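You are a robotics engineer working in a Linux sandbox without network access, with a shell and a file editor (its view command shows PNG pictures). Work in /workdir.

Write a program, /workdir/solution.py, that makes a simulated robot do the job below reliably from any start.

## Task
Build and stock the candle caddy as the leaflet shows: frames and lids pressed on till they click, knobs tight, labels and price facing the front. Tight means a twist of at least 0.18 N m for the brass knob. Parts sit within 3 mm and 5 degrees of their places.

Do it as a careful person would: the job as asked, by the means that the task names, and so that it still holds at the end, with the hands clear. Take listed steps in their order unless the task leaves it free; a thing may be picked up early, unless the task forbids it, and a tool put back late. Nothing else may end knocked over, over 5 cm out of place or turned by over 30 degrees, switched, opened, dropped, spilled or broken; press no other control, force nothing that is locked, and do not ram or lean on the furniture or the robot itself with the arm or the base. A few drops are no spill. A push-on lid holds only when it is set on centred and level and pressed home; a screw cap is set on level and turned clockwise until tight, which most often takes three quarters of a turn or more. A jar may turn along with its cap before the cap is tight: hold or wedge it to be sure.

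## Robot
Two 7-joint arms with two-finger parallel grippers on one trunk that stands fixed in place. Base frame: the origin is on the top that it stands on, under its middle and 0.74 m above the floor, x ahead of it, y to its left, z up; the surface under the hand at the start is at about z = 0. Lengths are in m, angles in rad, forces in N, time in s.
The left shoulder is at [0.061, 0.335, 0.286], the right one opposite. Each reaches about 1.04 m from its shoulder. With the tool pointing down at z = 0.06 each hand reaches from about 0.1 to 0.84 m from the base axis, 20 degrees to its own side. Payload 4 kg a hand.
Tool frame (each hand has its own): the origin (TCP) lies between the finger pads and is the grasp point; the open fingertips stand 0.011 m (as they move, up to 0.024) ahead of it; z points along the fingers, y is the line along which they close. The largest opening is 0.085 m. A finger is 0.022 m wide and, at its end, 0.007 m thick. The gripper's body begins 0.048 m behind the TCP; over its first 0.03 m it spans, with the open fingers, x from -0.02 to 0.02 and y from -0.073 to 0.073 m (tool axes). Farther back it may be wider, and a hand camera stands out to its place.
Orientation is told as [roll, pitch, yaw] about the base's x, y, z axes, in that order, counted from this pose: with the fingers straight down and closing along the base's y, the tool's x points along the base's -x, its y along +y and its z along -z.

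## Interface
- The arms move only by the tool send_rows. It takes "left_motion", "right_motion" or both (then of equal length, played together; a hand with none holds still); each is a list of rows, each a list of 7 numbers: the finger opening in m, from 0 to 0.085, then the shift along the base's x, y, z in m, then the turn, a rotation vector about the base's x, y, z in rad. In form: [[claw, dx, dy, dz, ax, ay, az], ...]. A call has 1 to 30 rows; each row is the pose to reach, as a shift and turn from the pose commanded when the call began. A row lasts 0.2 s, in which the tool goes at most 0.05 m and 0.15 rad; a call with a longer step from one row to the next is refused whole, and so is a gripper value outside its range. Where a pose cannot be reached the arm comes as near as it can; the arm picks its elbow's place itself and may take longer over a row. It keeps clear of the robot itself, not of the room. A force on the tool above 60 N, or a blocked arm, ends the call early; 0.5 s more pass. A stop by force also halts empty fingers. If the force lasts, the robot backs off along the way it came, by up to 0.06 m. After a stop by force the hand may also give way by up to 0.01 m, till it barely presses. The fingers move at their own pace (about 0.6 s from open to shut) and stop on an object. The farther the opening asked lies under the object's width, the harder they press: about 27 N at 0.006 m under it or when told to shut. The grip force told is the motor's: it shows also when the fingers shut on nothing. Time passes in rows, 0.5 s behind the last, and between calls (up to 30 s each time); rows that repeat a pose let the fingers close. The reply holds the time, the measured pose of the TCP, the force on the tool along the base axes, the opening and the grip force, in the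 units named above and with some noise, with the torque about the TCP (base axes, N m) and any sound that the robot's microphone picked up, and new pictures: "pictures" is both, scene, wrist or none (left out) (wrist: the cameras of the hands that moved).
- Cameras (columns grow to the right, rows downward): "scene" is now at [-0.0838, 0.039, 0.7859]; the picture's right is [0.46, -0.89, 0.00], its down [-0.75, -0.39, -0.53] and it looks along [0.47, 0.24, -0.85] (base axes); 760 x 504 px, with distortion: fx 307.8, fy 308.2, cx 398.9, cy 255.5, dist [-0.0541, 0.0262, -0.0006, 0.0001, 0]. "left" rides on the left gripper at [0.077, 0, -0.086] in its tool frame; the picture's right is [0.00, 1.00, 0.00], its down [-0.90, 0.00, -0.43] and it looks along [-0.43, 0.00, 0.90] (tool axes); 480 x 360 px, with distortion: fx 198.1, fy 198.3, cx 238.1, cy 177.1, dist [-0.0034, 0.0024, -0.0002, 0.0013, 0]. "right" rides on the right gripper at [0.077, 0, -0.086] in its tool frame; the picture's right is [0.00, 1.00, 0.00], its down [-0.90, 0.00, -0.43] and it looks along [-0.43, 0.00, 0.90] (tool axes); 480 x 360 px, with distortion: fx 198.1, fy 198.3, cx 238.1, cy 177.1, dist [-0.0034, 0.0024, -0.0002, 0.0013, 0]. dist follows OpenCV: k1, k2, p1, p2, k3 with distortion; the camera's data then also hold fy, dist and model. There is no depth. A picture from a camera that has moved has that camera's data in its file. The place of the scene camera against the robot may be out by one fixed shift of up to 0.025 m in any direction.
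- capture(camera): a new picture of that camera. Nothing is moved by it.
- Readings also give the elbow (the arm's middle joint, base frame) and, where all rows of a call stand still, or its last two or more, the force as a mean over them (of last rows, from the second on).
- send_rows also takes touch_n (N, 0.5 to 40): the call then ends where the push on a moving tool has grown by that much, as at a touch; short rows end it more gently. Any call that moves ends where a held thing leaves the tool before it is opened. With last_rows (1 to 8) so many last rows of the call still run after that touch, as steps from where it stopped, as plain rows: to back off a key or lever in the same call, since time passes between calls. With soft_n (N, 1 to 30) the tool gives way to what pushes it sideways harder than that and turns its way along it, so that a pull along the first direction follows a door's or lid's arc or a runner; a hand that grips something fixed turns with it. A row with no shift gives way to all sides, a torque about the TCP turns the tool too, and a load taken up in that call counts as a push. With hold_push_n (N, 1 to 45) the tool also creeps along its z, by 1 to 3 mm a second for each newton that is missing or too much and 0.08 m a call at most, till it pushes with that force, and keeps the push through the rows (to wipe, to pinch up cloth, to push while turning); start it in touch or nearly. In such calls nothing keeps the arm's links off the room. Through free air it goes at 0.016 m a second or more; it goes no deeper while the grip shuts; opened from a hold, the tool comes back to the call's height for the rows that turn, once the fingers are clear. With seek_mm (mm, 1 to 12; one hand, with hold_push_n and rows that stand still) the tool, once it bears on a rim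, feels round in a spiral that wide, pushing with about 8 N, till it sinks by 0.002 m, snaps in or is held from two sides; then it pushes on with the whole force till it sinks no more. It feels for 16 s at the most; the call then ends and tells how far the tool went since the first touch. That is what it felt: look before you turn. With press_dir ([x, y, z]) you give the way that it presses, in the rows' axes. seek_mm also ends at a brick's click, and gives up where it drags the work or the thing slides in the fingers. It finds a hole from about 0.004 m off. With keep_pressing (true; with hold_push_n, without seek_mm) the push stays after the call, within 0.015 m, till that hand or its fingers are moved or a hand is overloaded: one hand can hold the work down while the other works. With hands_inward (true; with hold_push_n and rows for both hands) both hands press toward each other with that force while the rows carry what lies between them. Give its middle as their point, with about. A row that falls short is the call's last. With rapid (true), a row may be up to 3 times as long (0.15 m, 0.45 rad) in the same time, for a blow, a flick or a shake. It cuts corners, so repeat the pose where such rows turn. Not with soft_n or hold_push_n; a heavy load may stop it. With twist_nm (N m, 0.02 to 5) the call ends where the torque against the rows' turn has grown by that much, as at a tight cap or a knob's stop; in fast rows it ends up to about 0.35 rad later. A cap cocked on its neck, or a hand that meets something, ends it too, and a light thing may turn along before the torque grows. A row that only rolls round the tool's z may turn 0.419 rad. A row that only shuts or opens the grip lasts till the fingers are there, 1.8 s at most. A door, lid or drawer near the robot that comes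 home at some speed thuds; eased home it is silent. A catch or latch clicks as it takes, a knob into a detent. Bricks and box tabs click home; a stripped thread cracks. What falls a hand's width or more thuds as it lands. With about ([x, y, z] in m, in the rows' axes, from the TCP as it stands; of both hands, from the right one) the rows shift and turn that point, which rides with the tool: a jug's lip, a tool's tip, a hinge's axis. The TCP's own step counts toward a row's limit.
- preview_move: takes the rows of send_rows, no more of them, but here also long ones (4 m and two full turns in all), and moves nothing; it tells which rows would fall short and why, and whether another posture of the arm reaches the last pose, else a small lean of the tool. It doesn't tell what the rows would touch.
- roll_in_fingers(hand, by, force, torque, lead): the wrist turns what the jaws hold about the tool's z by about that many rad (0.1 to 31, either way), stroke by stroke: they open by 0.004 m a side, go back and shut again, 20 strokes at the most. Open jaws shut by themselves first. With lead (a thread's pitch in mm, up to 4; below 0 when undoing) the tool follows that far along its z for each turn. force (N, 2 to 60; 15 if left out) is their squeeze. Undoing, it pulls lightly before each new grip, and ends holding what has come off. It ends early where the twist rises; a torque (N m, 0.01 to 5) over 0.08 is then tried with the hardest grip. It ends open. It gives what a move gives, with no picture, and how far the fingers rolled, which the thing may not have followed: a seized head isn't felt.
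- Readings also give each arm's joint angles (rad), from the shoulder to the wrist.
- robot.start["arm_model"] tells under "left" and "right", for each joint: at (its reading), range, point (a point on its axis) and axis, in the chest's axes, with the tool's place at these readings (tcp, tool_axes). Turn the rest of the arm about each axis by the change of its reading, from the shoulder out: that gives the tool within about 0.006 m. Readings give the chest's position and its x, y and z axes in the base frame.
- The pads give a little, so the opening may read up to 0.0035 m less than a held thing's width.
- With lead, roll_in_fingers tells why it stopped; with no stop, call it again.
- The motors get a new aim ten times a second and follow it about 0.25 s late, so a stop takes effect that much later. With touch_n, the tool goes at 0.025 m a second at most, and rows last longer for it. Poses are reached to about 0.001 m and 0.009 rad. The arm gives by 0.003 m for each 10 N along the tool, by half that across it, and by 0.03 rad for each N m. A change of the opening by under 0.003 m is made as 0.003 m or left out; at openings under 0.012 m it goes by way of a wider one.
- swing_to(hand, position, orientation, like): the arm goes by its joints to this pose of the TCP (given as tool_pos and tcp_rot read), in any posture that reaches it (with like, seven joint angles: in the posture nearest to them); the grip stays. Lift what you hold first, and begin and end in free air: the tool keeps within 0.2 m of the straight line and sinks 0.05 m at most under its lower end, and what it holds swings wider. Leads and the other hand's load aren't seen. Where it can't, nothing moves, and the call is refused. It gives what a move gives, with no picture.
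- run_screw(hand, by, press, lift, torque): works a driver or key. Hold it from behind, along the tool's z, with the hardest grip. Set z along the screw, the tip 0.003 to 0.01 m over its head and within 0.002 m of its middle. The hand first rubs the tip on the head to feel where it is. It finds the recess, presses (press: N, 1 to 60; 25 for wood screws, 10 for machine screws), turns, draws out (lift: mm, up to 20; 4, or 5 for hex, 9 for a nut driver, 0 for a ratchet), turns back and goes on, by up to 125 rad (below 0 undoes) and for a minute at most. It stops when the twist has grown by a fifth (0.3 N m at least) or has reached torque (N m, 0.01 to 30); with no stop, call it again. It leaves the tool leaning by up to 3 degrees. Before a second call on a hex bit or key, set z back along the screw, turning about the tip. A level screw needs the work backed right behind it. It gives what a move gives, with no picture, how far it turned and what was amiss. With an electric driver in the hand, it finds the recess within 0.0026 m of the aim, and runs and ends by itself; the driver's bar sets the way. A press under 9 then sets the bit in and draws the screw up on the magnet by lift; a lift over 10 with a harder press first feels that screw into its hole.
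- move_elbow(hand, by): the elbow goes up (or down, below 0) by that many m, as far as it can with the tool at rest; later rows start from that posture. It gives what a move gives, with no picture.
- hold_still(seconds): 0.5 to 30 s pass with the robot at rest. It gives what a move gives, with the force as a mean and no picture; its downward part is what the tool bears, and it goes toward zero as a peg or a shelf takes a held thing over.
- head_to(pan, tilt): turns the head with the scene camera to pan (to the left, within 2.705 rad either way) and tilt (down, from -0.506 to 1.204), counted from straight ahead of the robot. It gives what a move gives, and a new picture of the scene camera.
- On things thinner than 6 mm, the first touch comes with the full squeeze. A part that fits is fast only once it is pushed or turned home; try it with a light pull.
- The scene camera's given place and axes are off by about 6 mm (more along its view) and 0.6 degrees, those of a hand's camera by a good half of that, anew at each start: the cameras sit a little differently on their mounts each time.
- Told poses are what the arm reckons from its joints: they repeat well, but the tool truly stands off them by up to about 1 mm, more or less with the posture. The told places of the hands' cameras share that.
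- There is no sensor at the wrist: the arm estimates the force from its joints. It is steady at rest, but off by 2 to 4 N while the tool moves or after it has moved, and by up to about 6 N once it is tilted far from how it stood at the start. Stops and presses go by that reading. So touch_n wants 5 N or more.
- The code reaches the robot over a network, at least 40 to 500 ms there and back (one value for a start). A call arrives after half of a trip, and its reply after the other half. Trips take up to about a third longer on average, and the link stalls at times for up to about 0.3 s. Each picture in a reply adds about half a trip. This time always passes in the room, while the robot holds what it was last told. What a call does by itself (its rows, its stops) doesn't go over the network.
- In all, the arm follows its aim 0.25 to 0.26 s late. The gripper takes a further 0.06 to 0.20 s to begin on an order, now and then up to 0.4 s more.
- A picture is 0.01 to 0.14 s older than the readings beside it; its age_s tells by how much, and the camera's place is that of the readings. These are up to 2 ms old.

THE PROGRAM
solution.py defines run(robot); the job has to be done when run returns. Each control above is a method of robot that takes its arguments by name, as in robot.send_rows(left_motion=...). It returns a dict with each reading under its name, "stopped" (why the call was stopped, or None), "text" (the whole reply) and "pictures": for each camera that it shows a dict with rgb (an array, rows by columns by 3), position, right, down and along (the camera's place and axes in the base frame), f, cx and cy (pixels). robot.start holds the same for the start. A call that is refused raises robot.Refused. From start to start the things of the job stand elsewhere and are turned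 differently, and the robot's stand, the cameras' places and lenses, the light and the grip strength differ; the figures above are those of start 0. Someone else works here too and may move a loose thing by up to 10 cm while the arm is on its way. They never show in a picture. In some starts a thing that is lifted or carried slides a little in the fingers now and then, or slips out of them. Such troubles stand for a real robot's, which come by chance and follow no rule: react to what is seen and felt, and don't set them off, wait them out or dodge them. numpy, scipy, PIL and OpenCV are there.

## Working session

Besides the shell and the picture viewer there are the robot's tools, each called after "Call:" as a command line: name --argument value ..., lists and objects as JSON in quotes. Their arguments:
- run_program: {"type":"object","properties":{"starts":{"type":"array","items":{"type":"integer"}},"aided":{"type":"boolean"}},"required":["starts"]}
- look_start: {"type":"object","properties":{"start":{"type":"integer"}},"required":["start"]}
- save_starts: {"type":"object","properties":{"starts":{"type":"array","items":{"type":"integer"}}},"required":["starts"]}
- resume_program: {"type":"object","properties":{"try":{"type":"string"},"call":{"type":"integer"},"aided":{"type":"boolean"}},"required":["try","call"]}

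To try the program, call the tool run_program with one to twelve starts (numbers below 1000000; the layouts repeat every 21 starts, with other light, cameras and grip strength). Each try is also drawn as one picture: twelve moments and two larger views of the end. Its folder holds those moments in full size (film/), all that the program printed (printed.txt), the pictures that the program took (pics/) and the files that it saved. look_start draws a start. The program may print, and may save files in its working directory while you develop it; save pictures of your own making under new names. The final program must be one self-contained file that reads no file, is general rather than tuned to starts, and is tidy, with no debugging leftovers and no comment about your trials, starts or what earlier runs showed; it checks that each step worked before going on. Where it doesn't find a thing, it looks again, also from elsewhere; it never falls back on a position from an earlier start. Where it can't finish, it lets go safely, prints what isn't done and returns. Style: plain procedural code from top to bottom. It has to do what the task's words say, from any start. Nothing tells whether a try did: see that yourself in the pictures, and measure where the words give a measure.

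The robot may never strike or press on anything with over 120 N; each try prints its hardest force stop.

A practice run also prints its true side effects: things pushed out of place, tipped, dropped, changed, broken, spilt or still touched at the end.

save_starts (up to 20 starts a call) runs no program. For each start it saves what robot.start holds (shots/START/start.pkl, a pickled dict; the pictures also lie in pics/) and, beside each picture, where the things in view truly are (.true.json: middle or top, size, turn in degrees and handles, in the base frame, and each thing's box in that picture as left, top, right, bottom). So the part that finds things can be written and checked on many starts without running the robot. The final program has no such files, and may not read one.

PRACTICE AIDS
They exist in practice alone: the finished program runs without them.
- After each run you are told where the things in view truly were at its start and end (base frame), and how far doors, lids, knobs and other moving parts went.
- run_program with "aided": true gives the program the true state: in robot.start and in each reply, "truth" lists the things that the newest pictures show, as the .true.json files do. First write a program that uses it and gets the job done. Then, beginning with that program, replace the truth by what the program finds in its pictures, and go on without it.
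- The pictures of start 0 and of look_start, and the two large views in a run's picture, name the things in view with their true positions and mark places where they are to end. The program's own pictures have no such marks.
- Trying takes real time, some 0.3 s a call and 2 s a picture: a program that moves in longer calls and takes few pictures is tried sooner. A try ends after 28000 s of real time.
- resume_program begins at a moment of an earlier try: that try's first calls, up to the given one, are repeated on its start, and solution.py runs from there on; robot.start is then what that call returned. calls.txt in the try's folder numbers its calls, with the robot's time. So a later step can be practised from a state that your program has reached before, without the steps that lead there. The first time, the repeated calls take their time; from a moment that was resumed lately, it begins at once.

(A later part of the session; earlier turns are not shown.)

```bash
cd /workdir; wc -l src/*; cat src/10_head* src/20_solids* src/22_parts*
```

```text
   83 src/10_head.py
   33 src/20_solids.py
  114 src/22_parts.py
  260 src/30_arms.py
  184 src/40_fit.py
   82 src/45_pose.py
  102 src/50_find.py
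  211 src/55_look.py
  107 src/60_plan.py
  128 src/70_handle.py
  155 src/80_steps.py
   54 src/90_run.py
 1513 total
"""Builds and stocks the candle caddy."""
from collections import namedtuple
from itertools import product

import cv2
import numpy as np
from numpy.linalg import inv as inverse
from scipy.ndimage import gaussian_filter1d
from scipy.spatial.transform import Rotation

PI = np.pi
DOWN = np.diag([-1.0, 1.0, -1.0])      # tool axes with the fingers straight down

# What the program knows while it runs; filled in by run().
state = {}


class Mishap(Exception):
    """Something went wrong; the step has to be begun again."""


# ---------------------------------------------------------------- geometry

def frame(at=(0, 0, 0), axes=np.eye(3)):
    pose = np.eye(4)
    pose[:3, :3], pose[:3, 3] = axes, at
    return pose


def turn(x=0.0, y=0.0, z=0.0):
    return Rotation.from_rotvec([x, y, z]).as_matrix()


def upright(x, y, z, yaw):
    return frame((x, y, z), turn(z=yaw))


def apply(pose, points):
    return np.asarray(points, float) @ pose[:3, :3].T + pose[:3, 3]


def yaw_of(pose):
    return np.arctan2(pose[1, 0] - pose[0, 1], pose[0, 0] + pose[1, 1])


def lean_of(pose):
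    return np.arccos(np.clip(pose[2, 2], -1, 1))


def wrap(angle):
    return (angle + PI) % (2 * PI) - PI


def unit(vector):
    return vector / np.linalg.norm(vector, axis=-1, keepdims=True)


def turn_between(a, b):
    """Rotation vector, in base axes, that takes the axes of pose a to those of pose b."""
    return Rotation.from_matrix(b[:3, :3] @ a[:3, :3].T).as_rotvec()


def distance(a, b):
    return np.linalg.norm(a[:3, 3] - b[:3, 3])


def apart(a, b):
    """The level distance between two poses."""
    return np.linalg.norm(a[:2, 3] - b[:2, 3])


def shifted(pose, by):
    return frame(pose[:3, 3] + by, pose[:3, :3])


def above(pose, height):
    return shifted(pose, (0, 0, height))


def around(count):
    return np.arange(count) * 2 * PI / count


# ---------------------------------------------------------------- shapes of the parts

# Colours as shares of the table's colour. Nothing is measured against "unknown".
PAINTS = {"table": (1.0, 1.0, 1.0), "iron": (0.29, 0.28, 0.27), "hole": (0.08, 0.08, 0.08),
          "oak": (0.88, 0.72, 0.48), "walnut": (0.52, 0.35, 0.28), "brass": (0.72, 0.52, 0.1),
          "brown": (0.33, 0.22, 0.13), "green": (0.24, 0.32, 0.23), "wax": (0.6, 0.55, 0.45),
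          "label": (0.92, 0.9, 0.84), "steel": (0.6, 0.6, 0.6), "slate": (0.17, 0.17, 0.17),
          "unknown": (0.0, 0.0, 0.0)}
PAINT_INDEX = {name: i for i, name in enumerate(PAINTS)}
COLOURS = np.array(list(PAINTS.values()))


def block(x, y, z, paint):
    """A box given by its three ranges."""
    ranges = np.array([x, y, z], float)
    return {"pose": frame(ranges.mean(1)), "half": np.abs(ranges[:, 1] - ranges[:, 0]) / 2,
            "round": False, "bore": 0.0, "paint": PAINT_INDEX[paint]}


def rod(a, b, radius, paint, bore=0.0):
    """A cylinder from a to b, a tube if it has a bore."""
    a, b = np.array(a, float), np.array(b, float)
    z = unit(b - a)
    x = unit(np.cross((0, 1, 0) if abs(z[1]) < 0.9 else (1, 0, 0), z))
    return {"pose": frame((a + b) / 2, np.column_stack([x, np.cross(z, x), z])),
            "half": np.array([radius, radius, np.linalg.norm(b - a) / 2]),
            "round": True, "bore": bore, "paint": PAINT_INDEX[paint]}


def disc(x, y, z, radius, paint, bore=0.0):
    return rod((x, y, z[0]), (x, y, z[1]), radius, paint, bore)



def fence(half_x, half_y, foot, top):
    """A rail on balusters round a tray."""
    solids = []
    for side in (-1, 1):
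        solids += [rod((-half_x, side * half_y, top), (half_x, side * half_y, top), 0.0018, "iron"),
                   rod((side * half_x, -half_y, top), (side * half_x, half_y, top), 0.0018, "iron")]
        solids += [disc(x, side * half_y, (foot, top), 0.0008, "iron") for x in np.linspace(-half_x, half_x, 9)]
    return solids


def jar(colour):
    """A candle; its glossy side mirrors the table, so only rim and wax show their edges."""
    return [disc(0, 0, (0.0476, 0.0625), 0.0235, colour, bore=0.0204), disc(0, 0, (0, 0.0484), 0.0205, "wax"),
            disc(0, 0, (0, 0.0612), 0.0236, "unknown", bore=0.0233)]


def label(colour):
    """A candle's label and the glass round it: skins that reach by an arc to either side of the front."""
    return [dict(disc(0, 0, (0.022, 0.0525), 0.0238, "label"), arc=0.762),
            dict(disc(0, 0, (0.008, 0.0605), 0.0237, colour), arc=1.15)]


# Each part stands on z = 0 of its own frame. The caddy's length is x, and its front faces -y.
SIDES = (-1, 1)
POST_X, POST_Y = 0.145, 0.042
SHAPES = {
    "base": [block((-0.14, 0.14), (-0.05, 0.05), (0.010, 0.0117), "iron"),
             block((-0.0358, 0.0358), (-0.064, -0.05), (0.004, 0.018), "iron"),
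             block((-0.0315, 0.0315), (-0.0606, -0.0546), (0.0179, 0.01805), "hole")]
    + fence(0.128, 0.047, 0.0117, 0.0347)
    + [block((i * 0.138, i * 0.152), (-0.05, 0.05), (0, 0.011), "iron") for i in SIDES]
    + [disc(i * POST_X, j * POST_Y, (0.011, 0.036), 0.0062, "iron") for i in SIDES for j in SIDES]
    + [disc(i * POST_X, j * POST_Y, (0.0359, 0.03605), 0.0032, "hole") for i in SIDES for j in SIDES],
    "tier": [block((-0.1403, 0.1403), (-0.029, 0.029), (0, 0.003), "iron")]
    + fence(0.1206, 0.028, 0.003, 0.025)
    + [block((i * 0.1497, i * 0.158), (-0.029, 0.029), (0, 0.003), "iron") for i in SIDES]
    + [block((i * 0.13, i * 0.155), (j * 0.0097, j * 0.0288), (0, 0.003), "iron") for i in SIDES for j in SIDES],
    "frame": [block((-0.003, 0.003), (-0.008, 0.008), (0.1155, 0.2225), "iron"),
              block((-0.006, 0.006), (-0.029, 0.029), (0.110, 0.1157), "iron"),
              disc(0, 0, (0.2225, 0.25), 0.003, "steel")]
    + [disc(0, j * POST_Y, (0, 0.057), 0.0026, "iron") for j in SIDES]
    + [disc(0, j * POST_Y, (0.022, 0.0257), 0.0056, "iron") for j in SIDES]
    + [rod((0, j * POST_Y, 0.057), (0, j * 0.0225, 0.110), 0.0026, "iron") for j in SIDES],
    "bar": [block((-0.163, 0.163), (-0.0109, 0.0109), (0, 0.0158), "walnut")]
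    + [disc(i * POST_X, 0, (0.0157, 0.01585), 0.0049, "hole") for i in SIDES],
    "brown candle": jar("brown"),
    "green candle": jar("green"),
    "lid": [disc(0, 0, (0.007, 0.0158), 0.0245, "oak"), disc(0, 0, (0.0158, 0.017), 0.0233, "oak"),
            disc(0, 0, (0, 0.007), 0.019, "unknown")],
    "knob": [disc(0, 0, (0, 0.019), 0.0125, "brass"), disc(0, 0, (0.019, 0.024), 0.0083, "brass")],
    "sign": [block((-0.03, 0.03), (-0.002, 0.002), (0, 0.034), "oak"),
             block((-0.03, 0.03), (-0.0021, -0.002), (0, 0.034), "slate")],
    "stand": [block((-0.0398, 0.0398), (-0.0198, 0.0198), (0, 0.0176), "oak")],
    "rack": [block((-0.073, 0.073), (-0.06, 0.06), (0, 0.028), "oak")],
}


def family(kind):
    return kind.split()[-1]


def tip_of(gap):
    """How far the fingertips stand ahead of the tool point."""
    return 0.011 + 0.013 * (1 - min(gap / 0.085, 1) ** 2.3)


def hand_solids(gap):
    """Fingers, linkage, body, wrist and camera, in the tool's frame."""
    tip, inner = tip_of(gap), gap / 2
    solids = [disc(0, 0, (-0.15, -0.078), 0.04, "unknown"), disc(0, 0, (-0.35, -0.14), 0.047, "unknown"),
              block((-0.02, 0.02), (-0.064 - gap / 9, 0.064 + gap / 9), (-0.1, -0.048), "unknown"),
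              block((0.03, 0.1), (-0.05, 0.05), (-0.14, -0.09), "unknown")]
    for side in SIDES:
        solids += [block((-0.011, 0.011), (side * inner, side * (inner + 0.008)), (tip - 0.02, tip), "unknown"),
                   block((-0.012, 0.012), (side * inner, side * (inner + 0.015)), (tip - 0.04, tip - 0.018), "unknown"),
                   block((-0.02, 0.02), (side * (inner - 0.004), side * (inner + 0.03)), (-0.05, tip - 0.038), "unknown")]
    return solids


def surface_points(solids, spacing=0.007):
    """Points spread over the surfaces of solids."""
    clouds = []
    for solid in solids:
        half = solid["half"]
        grid = np.stack(np.meshgrid(*(np.linspace(-1, 1, int(2 * h / spacing) + 2) for h in half)), -1).reshape(-1, 3)
        grid = grid[np.abs(grid).max(1) == 1]
        if solid["round"]:
            grid[:, :2] *= np.abs(grid[:, :2]).max(1, keepdims=True) / (np.hypot(grid[:, :1], grid[:, 1:2]) + 1e-9)
        clouds.append(apply(solid["pose"], grid * half))
    cloud = np.vstack(clouds)
    return cloud[np.unique(np.round(cloud / 0.003), axis=0, return_index=True)[1]]


def bounds_of(points):
    return block(*zip(points.min(0), points.max(0)), "unknown")


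def nearest(solids, points):
    """The least distance between solids and points; below zero where a point lies inside."""
    least = np.inf
    for solid in solids:
        local = np.abs(apply(inverse(solid["pose"]), points))
        if solid["round"]:
            beyond = np.column_stack([np.hypot(local[:, 0], local[:, 1]), local[:, 2]]) - solid["half"][1:]
        else:
            beyond = local - solid["half"]
        gaps = np.linalg.norm(np.maximum(beyond, 0), axis=1) + np.minimum(beyond.max(1), 0)
        least = min(least, gaps.min(initial=np.inf))
    return least


SURFACES = {kind: surface_points(solids) for kind, solids in SHAPES.items()}
```

```bash
cd /workdir; cat src/30_arms* src/40_fit*
```

```text
# ---------------------------------------------------------------- moving the arms

HANDS = ("left", "right")
UPPER_ARM, FOREARM, WRIST_TO_TOOL = 0.42, 0.314, 0.31
OPEN = 0.085
CLEAR_HEIGHT = 0.38                    # a hand this high passes over everything on the table
TOUCH = 6


def call(control, **arguments):
    """Uses one of the robot's controls and keeps its readings."""
    try:
        reply = getattr(state["robot"], control)(**arguments)
    except state["robot"].Refused as refusal:
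        raise Mishap(f"{control} was refused: {refusal}") from None
    state["readings"].update(reply)
    state["heard"] += str(reply.get("heard", ""))
    load = state["load"]
    if load:
        put(load["thing"], tool(load["hand"]) @ load["held"])
    return reply


def put(thing, pose):
    """Notes a thing's new pose; what stands in or on it goes along."""
    for other in state["things"]:
        if other["support"] is thing:
            put(other, pose @ inverse(thing["pose"]) @ other["pose"])
    thing["pose"] = pose


def reading(hand, name):
    return np.array(state["readings"][hand + "_" + name], float)


def tool(hand):
    return frame(reading(hand, "tool_pos"), Rotation.from_euler("xyz", reading(hand, "tcp_rot")).as_matrix() @ DOWN)


def pointing(at, heading, lean=0.0):
    """A tool pose with the camera on the side of heading; the hand leans to that side by lean."""
    return frame(at, turn(z=heading + PI) @ turn(y=-lean) @ DOWN)


def heading_of(pose):
    return np.arctan2(pose[1, 0], pose[0, 0])


def posture(hand, pose):
    """The joint angles for a tool pose with the elbow up, or None if that is out of easy reach."""
    wrist = pose[:3, 3] - WRIST_TO_TOOL * pose[:3, 2] - state["shoulder"][hand]
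    reach = np.linalg.norm(wrist)
    if not 0.255 < reach < 0.712:
        return None
    bearing = np.arctan2(wrist[1], wrist[0])
    elbow = np.arccos((reach ** 2 - UPPER_ARM ** 2 - FOREARM ** 2) / (2 * UPPER_ARM * FOREARM))
    slope = np.arccos(wrist[2] / reach) + np.arccos((reach ** 2 + FOREARM ** 2 - UPPER_ARM ** 2) / (2 * reach * FOREARM))
    local = (turn(z=bearing) @ turn(y=slope)).T @ pose[:3, :3]
    twist, bend = np.arctan2(local[1, 2], local[0, 2]), np.arccos(local[2, 2])
    roll = np.arctan2(-local[2, 1], local[2, 0])
    if not (0.25 < bend < 1.95 and abs(roll) < 2.85 and abs(twist) < PI / 2):
        return None
    mirror = 1 if hand == "left" else -1
    return np.array([-mirror * bearing, slope - elbow, 0, elbow, mirror * twist, bend, mirror * roll])


def follow(hand, poses, gap=None, **options):
    """Sends the tool through poses, one row each. Returns whether a touch ended the move."""
    state["gap"][hand] = state["gap"][hand] if gap is None else gap
    for first in range(0, len(poses), 21):
        aim, some = state["aim"][hand], poses[first:first + 21]
        rows = [[float(v) for v in (state["gap"][hand], *(pose[:3, 3] - aim[:3, 3]), *turn_between(aim, pose))]
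                for pose in some]
        stopped = call("send_rows", **{hand + "_motion": rows}, **options)["stopped"]
        now = tool(hand)
        miss = max(distance(now, some[-1]), 0.1 * np.linalg.norm(turn_between(now, some[-1])))
        state["aim"][hand] = now if stopped or miss > 0.0015 else some[-1]
        if state["load"] and not holding():
            raise Mishap(f"the {state['load']['thing']['kind']} has slipped out")
        if stopped and "touch_n" in options:
            return True
        if (stopped or miss > 0.02) and "hold_push_n" not in options:
            raise Mishap(stopped or f"the {hand} hand fell short")
    return False


def holding():
    load = state["load"]
    return bool(load) and reading(load["hand"], "finger_gap") > load["width"] - 0.005


def line(start, goal, step=0.04):
    """Poses on the straight way from start to goal."""
    rotation = turn_between(start, goal)
    count = int(max(distance(start, goal) / step, np.linalg.norm(rotation) / 0.13)) + 1
    return [frame(start[:3, 3] + share * (goal[:3, 3] - start[:3, 3]), turn(*(share * rotation)) @ start[:3, :3])
            for share in np.arange(1, count + 1) / count]


def glide(hand, goal, step=0.04, **options):
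    return follow(hand, line(state["aim"][hand], goal, step), **options)


def settle(hand, goal, within, point=(0, 0, 0)):
    """Trims what the arm misses goal by, as it shows at a point that rides with the tool."""
    for _ in range(3):
        miss, twist = apply(goal, point) - apply(tool(hand), point), turn_between(tool(hand), goal)
        twist *= np.linalg.norm(twist) > 0.007
        if np.linalg.norm(miss[:2]) < within and not twist.any():
            break
        aim = state["aim"][hand]
        axes = turn(*(0.8 * twist)) @ aim[:3, :3]
        glide(hand, frame(apply(aim, point) + 0.8 * miss - axes @ point, axes))


def lower(hand, goal, **options):
    """Goes level to above goal and then down to it."""
    aim = state["aim"][hand]
    over = above(goal, max(0, aim[2, 3] - goal[2, 3]))
    return follow(hand, line(aim, over) + line(over, goal, 0.02), **options)


def rise(hand, by):
    glide(hand, above(state["aim"][hand], by), 0.02)


def set_gap(hand, gap):
    """Opens or shuts the fingers; returns the opening that they come to."""
    follow(hand, [state["aim"][hand]], gap)
    return float(reading(hand, "finger_gap"))


def polar(hand, pose):
    """Radius, bearing and height of a tool pose round its shoulder, and its roll, pitch and yaw."""
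    x, y, _ = pose[:3, 3] - state["shoulder"][hand]
    angles = Rotation.from_matrix(pose[:3, :3] @ DOWN).as_euler("xyz")
    joints = posture(hand, pose)
    roll = (reading(hand, "joint angles") if joints is None else joints)[6] * (1 if hand == "left" else -1)
    middle = np.arctan2(y, x) - PI - roll
    return np.array([np.hypot(x, y), np.arctan2(y, x), pose[2, 3], *angles[:2], middle + wrap(angles[2] - middle)])


def pose_at(hand, corner):
    radius, bearing, height, *angles = corner
    at = state["shoulder"][hand][:2] + radius * np.array([np.cos(bearing), np.sin(bearing)])
    return frame((*at, height), Rotation.from_euler("xyz", angles).as_matrix() @ DOWN)


def arc(hand, corners):
    """Poses along a path given by polar corners."""
    poses = []
    for a, b in zip(corners, corners[1:]):
        length = np.linalg.norm((b - a)[:3] * (1, max(a[0], b[0]), 1))
        count = int(np.ceil(max(length / 0.04, np.linalg.norm((b - a)[3:]) / 0.12) - 0.01))
        poses += [pose_at(hand, corner) for corner in np.linspace(a, b, count + 1)[1:]]
    return poses


def rests_on(thing, other):
    """Whether a thing is the other, or stands in or on it."""
    return thing is not None and (thing is other or rests_on(thing["support"], other))


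def obstacles(but=None):
    """Points on the fixtures and on all things but one and what that carries."""
    return np.vstack([state["fixtures"]] + [apply(thing["pose"], SURFACES[thing["kind"]])
                                            for thing in state["things"] if not rests_on(thing, but)])


def clearance(solids, pose, points):
    """The room between points and solids that ride on a tool at pose."""
    local = apply(inverse(pose), points)
    corners = np.vstack([apply(solid["pose"], CORNERS * solid["half"]) for solid in solids])
    close = np.all((local > corners.min(0) - 0.05) & (local < corners.max(0) + 0.05), axis=1)
    return min(nearest(solids, local[close]), 0.05)


def moving_solids(hand, load):
    """A hand and what it holds, in the tool's frame."""
    if not load:
        return hand_solids(state["gap"][hand])
    box = bounds_of(SURFACES[load["thing"]["kind"]])
    return hand_solids(load["width"]) + [dict(box, pose=load["held"] @ box["pose"])]


def detours(a, b):
    """Corners between two polar ones: first plain ways up, round and down, then ways picked at random."""
    lowest = max(a[2], b[2])
    for margin in (0.03, 0.015):
        for height in np.arange(lowest, 0.56, 0.03):
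            for most, least in ((1, 0), (0.52, 0.28), (0.42, 0.36), (0.3, 0.2)):
                yield margin, [np.r_[np.clip(end[0], least, most), end[1], height, end[3:]] for end in (a, b)]
    chance = np.random.default_rng(0)
    for _ in range(600):
        up, down = (end + chance.uniform(-1, 1, 6) * (0.08, 0.1, 0, 0, 0, 0) * chance.integers(2)
                    + (0, 0, chance.uniform(0, 0.25), 0, 0, 0) for end in (a, b))
        via = a + (b - a) * chance.uniform(size=6)
        via[[0, 2]] = chance.uniform(0.25, 0.62), lowest + chance.uniform(0, 0.2)
        yield 0.015, [up, via, down]


def route(hand, start, goal, load=None):
    """A clear way from start to goal for a hand and its load, or None."""
    solids, points = moving_solids(hand, load), obstacles(load and load["thing"])
    a, b = polar(hand, start), polar(hand, goal)
    rooms = [clearance(solids, pose, points) for pose in (start, goal)]
    for margin, corners in detours(a, b):
        poses = arc(hand, [a, *corners, b])
        joints = [posture(hand, pose) for pose in poses[2:]]
        if any(angles is None for angles in joints) or np.abs(np.diff(joints, axis=0)).max(initial=0) > 1:
            continue
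        if all(clearance(solids, pose, points) > min([margin] + [
                room - 0.002 + 0.15 * apart(pose, end) for room, end in zip(rooms, (start, goal))]) for pose in poses):
            return poses or [goal]
    return None


def swing(hand, goal):
    """Lifts the empty hand clear and takes it by its joints to a high pose, with the elbow up."""
    now = polar(hand, state["aim"][hand])
    if now[2] < CLEAR_HEIGHT - 0.01:
        clear = pose_at(hand, np.r_[np.clip(now[0], 0.25, 0.45), now[1], CLEAR_HEIGHT, now[3:]])
        follow(hand, route(hand, state["aim"][hand], clear) or line(state["aim"][hand], clear))
    stopped = call("swing_to", hand=hand, position=goal[:3, 3].tolist(), like=posture(hand, goal).tolist(),
                   orientation=Rotation.from_matrix(goal[:3, :3] @ DOWN).as_euler("xyz").tolist())["stopped"]
    state["aim"][hand] = tool(hand)
    if stopped:
        raise Mishap(stopped)


def park(hand):
    """Raises an arm out of the other's way."""
    if hand not in state["parked"]:
        bearing = 0.0 if hand == "right" else 1.0
        at = state["shoulder"][hand][:2] + 0.36 * np.array([np.cos(bearing), np.sin(bearing)])
        swing(hand, pointing((*at, 0.66), bearing, -0.6))
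        state["parked"].add(hand)


def travel(hand, goal, gap=None):
    """Takes a hand to goal, clear of everything, while the other is parked."""
    park(HANDS[hand == "left"])
    state["gap"][hand] = state["gap"][hand] if gap is None else gap
    wrist = apply(tool(hand), (0, 0, -WRIST_TO_TOOL)) - state["shoulder"][hand]
    aside = (reading(hand, "elbow") - state["shoulder"][hand]) @ unit(np.cross(wrist, (0, 0, 1)))
    if hand not in state["parked"] and abs(aside) > 0.13:
        call("move_elbow", hand=hand, by=0.2)
    poses = None if hand in state["parked"] else route(hand, state["aim"][hand], goal, state["load"])
    if poses is None and not state["load"]:
        end = polar(hand, goal)
        high = pose_at(hand, np.r_[np.clip(end[0], 0.3, 0.42), end[1], max(end[2], CLEAR_HEIGHT), 0, 0, end[5]])
        if posture(hand, high) is None:
            high = pointing(high[:3, 3], end[1])
        state["parked"].discard(hand)
        swing(hand, high)
        poses = route(hand, state["aim"][hand], goal)
    if poses is None:
        raise Mishap(f"the {hand} hand has no clear way")
    follow(hand, poses)
# ---------------------------------------------------------------- fitting shapes to pictures

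CORNERS = np.array([(x, y, z) for x in (-1, 1) for y in (-1, 1) for z in (-1, 1)], float)
SWELL = -0.1                           # pixels by which dark things seem larger


def project(view, points, camera=None):
    """Pixels of base-frame points."""
    q = apply(inverse(view["camera"] if camera is None else camera), points)
    depth = np.maximum(q[..., 2], 1e-3)
    x, y = np.clip(q[..., 0] / depth, -2, 2), np.clip(q[..., 1] / depth, -2, 2)
    k1, k2, p1, p2, k3 = view["dist"]
    r2 = x * x + y * y
    gain = 1 + r2 * (k1 + r2 * (k2 + r2 * k3))
    lens = view["lens"]
    return np.stack([lens[0, 0] * (x * gain + 2 * p1 * x * y + p2 * (r2 + 2 * x * x)) + lens[0, 2],
                     lens[1, 1] * (y * gain + p1 * (r2 + 2 * y * y) + 2 * p2 * x * y) + lens[1, 2]], -1)


def rays_of(view, pixels):
    flat = cv2.undistortPoints(pixels.reshape(-1, 1, 2).astype(float), view["lens"], view["dist"])[:, 0]
    return unit(np.column_stack([flat, np.ones(len(flat))]) @ view["camera"][:3, :3].T)


def in_picture(view, pixels, margin):
    rows, columns = view["rgb"].shape[:2]
    return np.all((pixels > margin) & (pixels < np.array([columns, rows]) - 1 - margin), -1)


def sample(picture, pixels):
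    """The picture's values at a 2-d array of pixels."""
    pixels = pixels.astype(np.float32)
    return cv2.remap(picture, pixels[..., 0], pixels[..., 1], cv2.INTER_CUBIC, borderMode=cv2.BORDER_REPLICATE)


def round_span(origin, rays, radius):
    a = rays[:, 0] ** 2 + rays[:, 1] ** 2
    b = rays[:, :2] @ origin[:2]
    square = b * b - a * (origin[:2] @ origin[:2] - radius ** 2)
    root = np.sqrt(np.where(square > 0, square, np.nan))
    return (-b - root) / a, (-b + root) / a


def cast(view, scene, pixels):
    """Paint and distance of the first solid behind each pixel. A scene is a list of (solids, pose)."""
    flat = pixels.reshape(-1, 2)
    rays, eye = rays_of(view, flat), view["camera"][:3, 3]
    paint, depth = np.zeros(len(flat), int), np.full(len(flat), np.inf)
    for solids, pose in scene:
        poses = pose @ np.array([solid["pose"] for solid in solids])
        halves = np.array([solid["half"] for solid in solids])
        outlines = project(view, np.einsum("sij,skj->ski", poses[:, :3, :3], halves[:, None] * CORNERS)
                           + poses[:, None, :3, 3])
        for solid, place, low, high in zip(solids, poses, outlines.min(1) - 4, outlines.max(1) + 4):
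            some = np.flatnonzero((flat[:, 0] > low[0]) & (flat[:, 0] < high[0])
                                  & (flat[:, 1] > low[1]) & (flat[:, 1] < high[1]))
            if len(some) == 0:
                continue
            origin, local = (eye - place[:3, 3]) @ place[:3, :3], rays[some] @ place[:3, :3] + 1e-12
            a, b = (-solid["half"] - origin) / local, (solid["half"] - origin) / local
            enter, leave = np.minimum(a, b).max(1), np.maximum(a, b).min(1)
            if solid["round"]:
                a, b = round_span(origin, local, solid["half"][0])
                enter, leave = np.maximum(enter, a), np.minimum(leave, b)
            if "arc" in solid:
                in_front = -(origin[1] + a * local[:, 1]) > solid["half"][0] * np.cos(solid["arc"])
                enter = np.where((enter == a) & in_front, enter, np.inf)
            if solid["bore"]:
                a, b = round_span(origin, local, solid["bore"])
                enter = np.where((enter > a) & (enter < b), b, enter)
            hit = (enter < leave) & (enter > 0) & (enter < depth[some])
            paint[some[hit]], depth[some[hit]] = solid["paint"], enter[hit]
    return paint.reshape(pixels.shape[:-1]), depth.reshape(pixels.shape[:-1])


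def edges_of(solid, eye, focal):
    """Points on a solid's edges (in shares of its half sizes), their directions, and a wire's half width."""
    half, points, directions = solid["half"], [], []
    pixel = np.linalg.norm(eye) / focal
    spacing = 2.5 * pixel

    def line(through, axis):
        count = int(max(1, 2 * half[axis] / spacing))
        along = np.tile(np.array(through, float), (count, 1))
        along[:, axis] = (np.arange(count) + 0.5) * 2 / count - 1
        points.append(along)
        directions.append(np.tile(np.eye(3)[axis], (count, 1)))

    if "arc" in solid:
        angles = np.linspace(-0.9, 0.9, int(2 * solid["arc"] * half[0] / spacing) + 2) * solid["arc"]
        x, y = np.sin(angles), -np.cos(angles)
        for side in SIDES:
            points.append(np.column_stack([x, y, np.full(len(x), side)]))
            directions.append(np.column_stack([-y, x, np.zeros(len(x))]))
            line((side * np.sin(solid["arc"]), -np.cos(solid["arc"]), 0), 2)
    elif solid["round"]:
        for radius in (r for r in (half[0], solid["bore"]) if r > 2 * pixel):
            angles = np.linspace(0, 2 * PI, int(max(10, 2 * PI * radius / spacing)), endpoint=False)
            x, y = np.cos(angles), np.sin(angles)
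            for end in (-1, 1):
                points.append(np.column_stack([x * radius / half[0], y * radius / half[0], np.full(len(x), end)]))
                directions.append(np.column_stack([-y, x, np.zeros(len(x))]))
        for side in (-1, 1):
            angle = np.arctan2(eye[1], eye[0]) + side * np.arccos(min(1, half[0] / np.hypot(*eye[:2])))
            line((np.cos(angle), np.sin(angle), 0), 2)
    else:
        for axis in range(3):
            for corner in CORNERS[CORNERS[:, axis] > 0]:
                line(corner, axis)
    steps = sum(map(len, points))
    if solid["round"] and half[0] < min(2.5 * pixel, half[2]):
        line((0, 0, 0), 2)
    points = np.vstack(points)
    return points, np.vstack(directions), np.where(np.arange(len(points)) < steps, 0.0, half[0])


def expected_edges(view, solids, pose, others):
    """The places where a part should show a clear step of colour, or a thin wire, in a view."""
    eye, focal = view["camera"][:3, 3], view["lens"][0, 0]
    parts = []
    for index, solid in enumerate(solids):
        shares, directions, wire = edges_of(solid, apply(inverse(pose @ solid["pose"]), eye), focal)
        parts.append((apply(solid["pose"], shares * solid["half"]), directions @ solid["pose"][:3, :3].T, wire,
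                      shares, np.full(len(wire), index)))
    points, directions, wire, shares, owner = (np.concatenate(column) for column in zip(*parts))
    world = apply(pose, points)
    pixels = project(view, world)
    along = project(view, apply(pose, points + 1e-4 * directions)) - pixels
    away = np.linalg.norm(world - eye, axis=1)
    scene = [(solids, pose)] + others
    keep = np.flatnonzero(in_picture(view, pixels, 5) & (np.linalg.norm(along, axis=1) * away > 2e-5 * focal))
    if len(keep):
        keep = keep[cast(view, scene, pixels[keep])[1] > away[keep] - 0.0005 - 4 * wire[keep]]
    if len(keep) == 0:
        return None
    normal = unit(along[keep])[:, ::-1] * (1, -1)
    width = np.linalg.norm(project(view, world[keep] + wire[keep, None] * unit(
        np.cross(directions[keep] @ pose[:3, :3].T, world[keep] - eye))) - pixels[keep], axis=1)
    steps = np.array([-3.0, -2.0, -1.0, -0.1, 0.1, 1.0, 2.0, 3.0])
    offsets = steps + np.sign(steps) * 1.15 * width[:, None]
    paint = cast(view, scene, pixels[keep, None] + offsets[..., None] * normal[:, None])[0]
    own = np.array([solid["paint"] for solid in solids])[owner[keep]]
    before, after = paint[:, 0], np.where(width > 0, own, paint[:, -1])
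    contrast = COLOURS[after] - COLOURS[before]
    clean = (paint[:, :4] == paint[:, :1]).all(1) & (paint[:, 4:] == paint[:, -1:]).all(1)
    clean &= np.where(width > 0, paint[:, 0] == paint[:, -1], True) & (paint != PAINT_INDEX["unknown"]).all(1)
    light = np.minimum(COLOURS[before].sum(1), COLOURS[after].sum(1)) > 1.3
    contrast -= light[:, None] * contrast.mean(1, keepdims=True)       # shade is as dark as these: go by hue
    clean &= np.linalg.norm(contrast, axis=1) > np.where(light, 0.15, 0.3)
    if not clean.any():
        return None
    keep = keep[clean]
    return {"points": points[keep], "pixels": pixels[keep], "normal": normal[clean], "width": width[clean],
            "contrast": contrast[clean], "shares": shares[keep], "owner": owner[keep]}


def find_edges(view, edges, reach):
    """Searches across each expected edge; adds where the picture has it and whether it was there."""
    offsets = np.arange(-reach - 4, reach + 4.1, 0.5)
    normal = edges["normal"]
    across = edges["pixels"][:, None] + offsets[None, :, None] * normal[:, None]
    along = (normal[:, ::-1] * (1, -1))[:, None]
    colours = sum(sample(view["rgb"], across + side * along) for side in (-0.8, 0, 0.8)) / 3
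    profile = np.einsum("nkc,nc->nk", colours, edges["contrast"]) / (edges["contrast"] ** 2).sum(1)[:, None]
    step = 7 * gaussian_filter1d(profile, 1.6, axis=1, order=1, mode="nearest")
    ridge = -22 * gaussian_filter1d(profile, 2.6, axis=1, order=2, mode="nearest")
    response = np.where(edges["width"][:, None] > 0, ridge, step)
    peaks = (response >= np.roll(response, 1, 1)) & (response > np.roll(response, -1, 1)) & (np.abs(offsets) <= reach)
    merit = np.where(peaks, np.minimum(response, 0.7) * (1 - 0.5 * (offsets / reach) ** 2), 0)
    best, rows = np.clip(merit.argmax(1), 1, len(offsets) - 2), np.arange(len(normal))
    left, middle, right = (response[rows, best + k] for k in (-1, 0, 1))
    found = (merit.max(1) > 0) & (middle > 0.18)
    offset = offsets[best] + 0.25 * (left - right) / np.minimum(left - 2 * middle + right, -1e-6)
    offset = np.where(found, offset, 0)
    return dict(edges, found=found, target=edges["pixels"] + offset[:, None] * normal,
                swell=np.where(edges["width"] > 0, 0, np.sign(edges["contrast"].sum(1).round(3))))


def misses(view, edges, pose, swell, camera=None):
    """Pixels by which the found edges lie off the part's; dark things seem larger by swell."""
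    pixels = project(view, apply(pose, edges["points"]), camera)
    return ((edges["target"] - pixels) * edges["normal"]).sum(1) - swell * edges["swell"]
```

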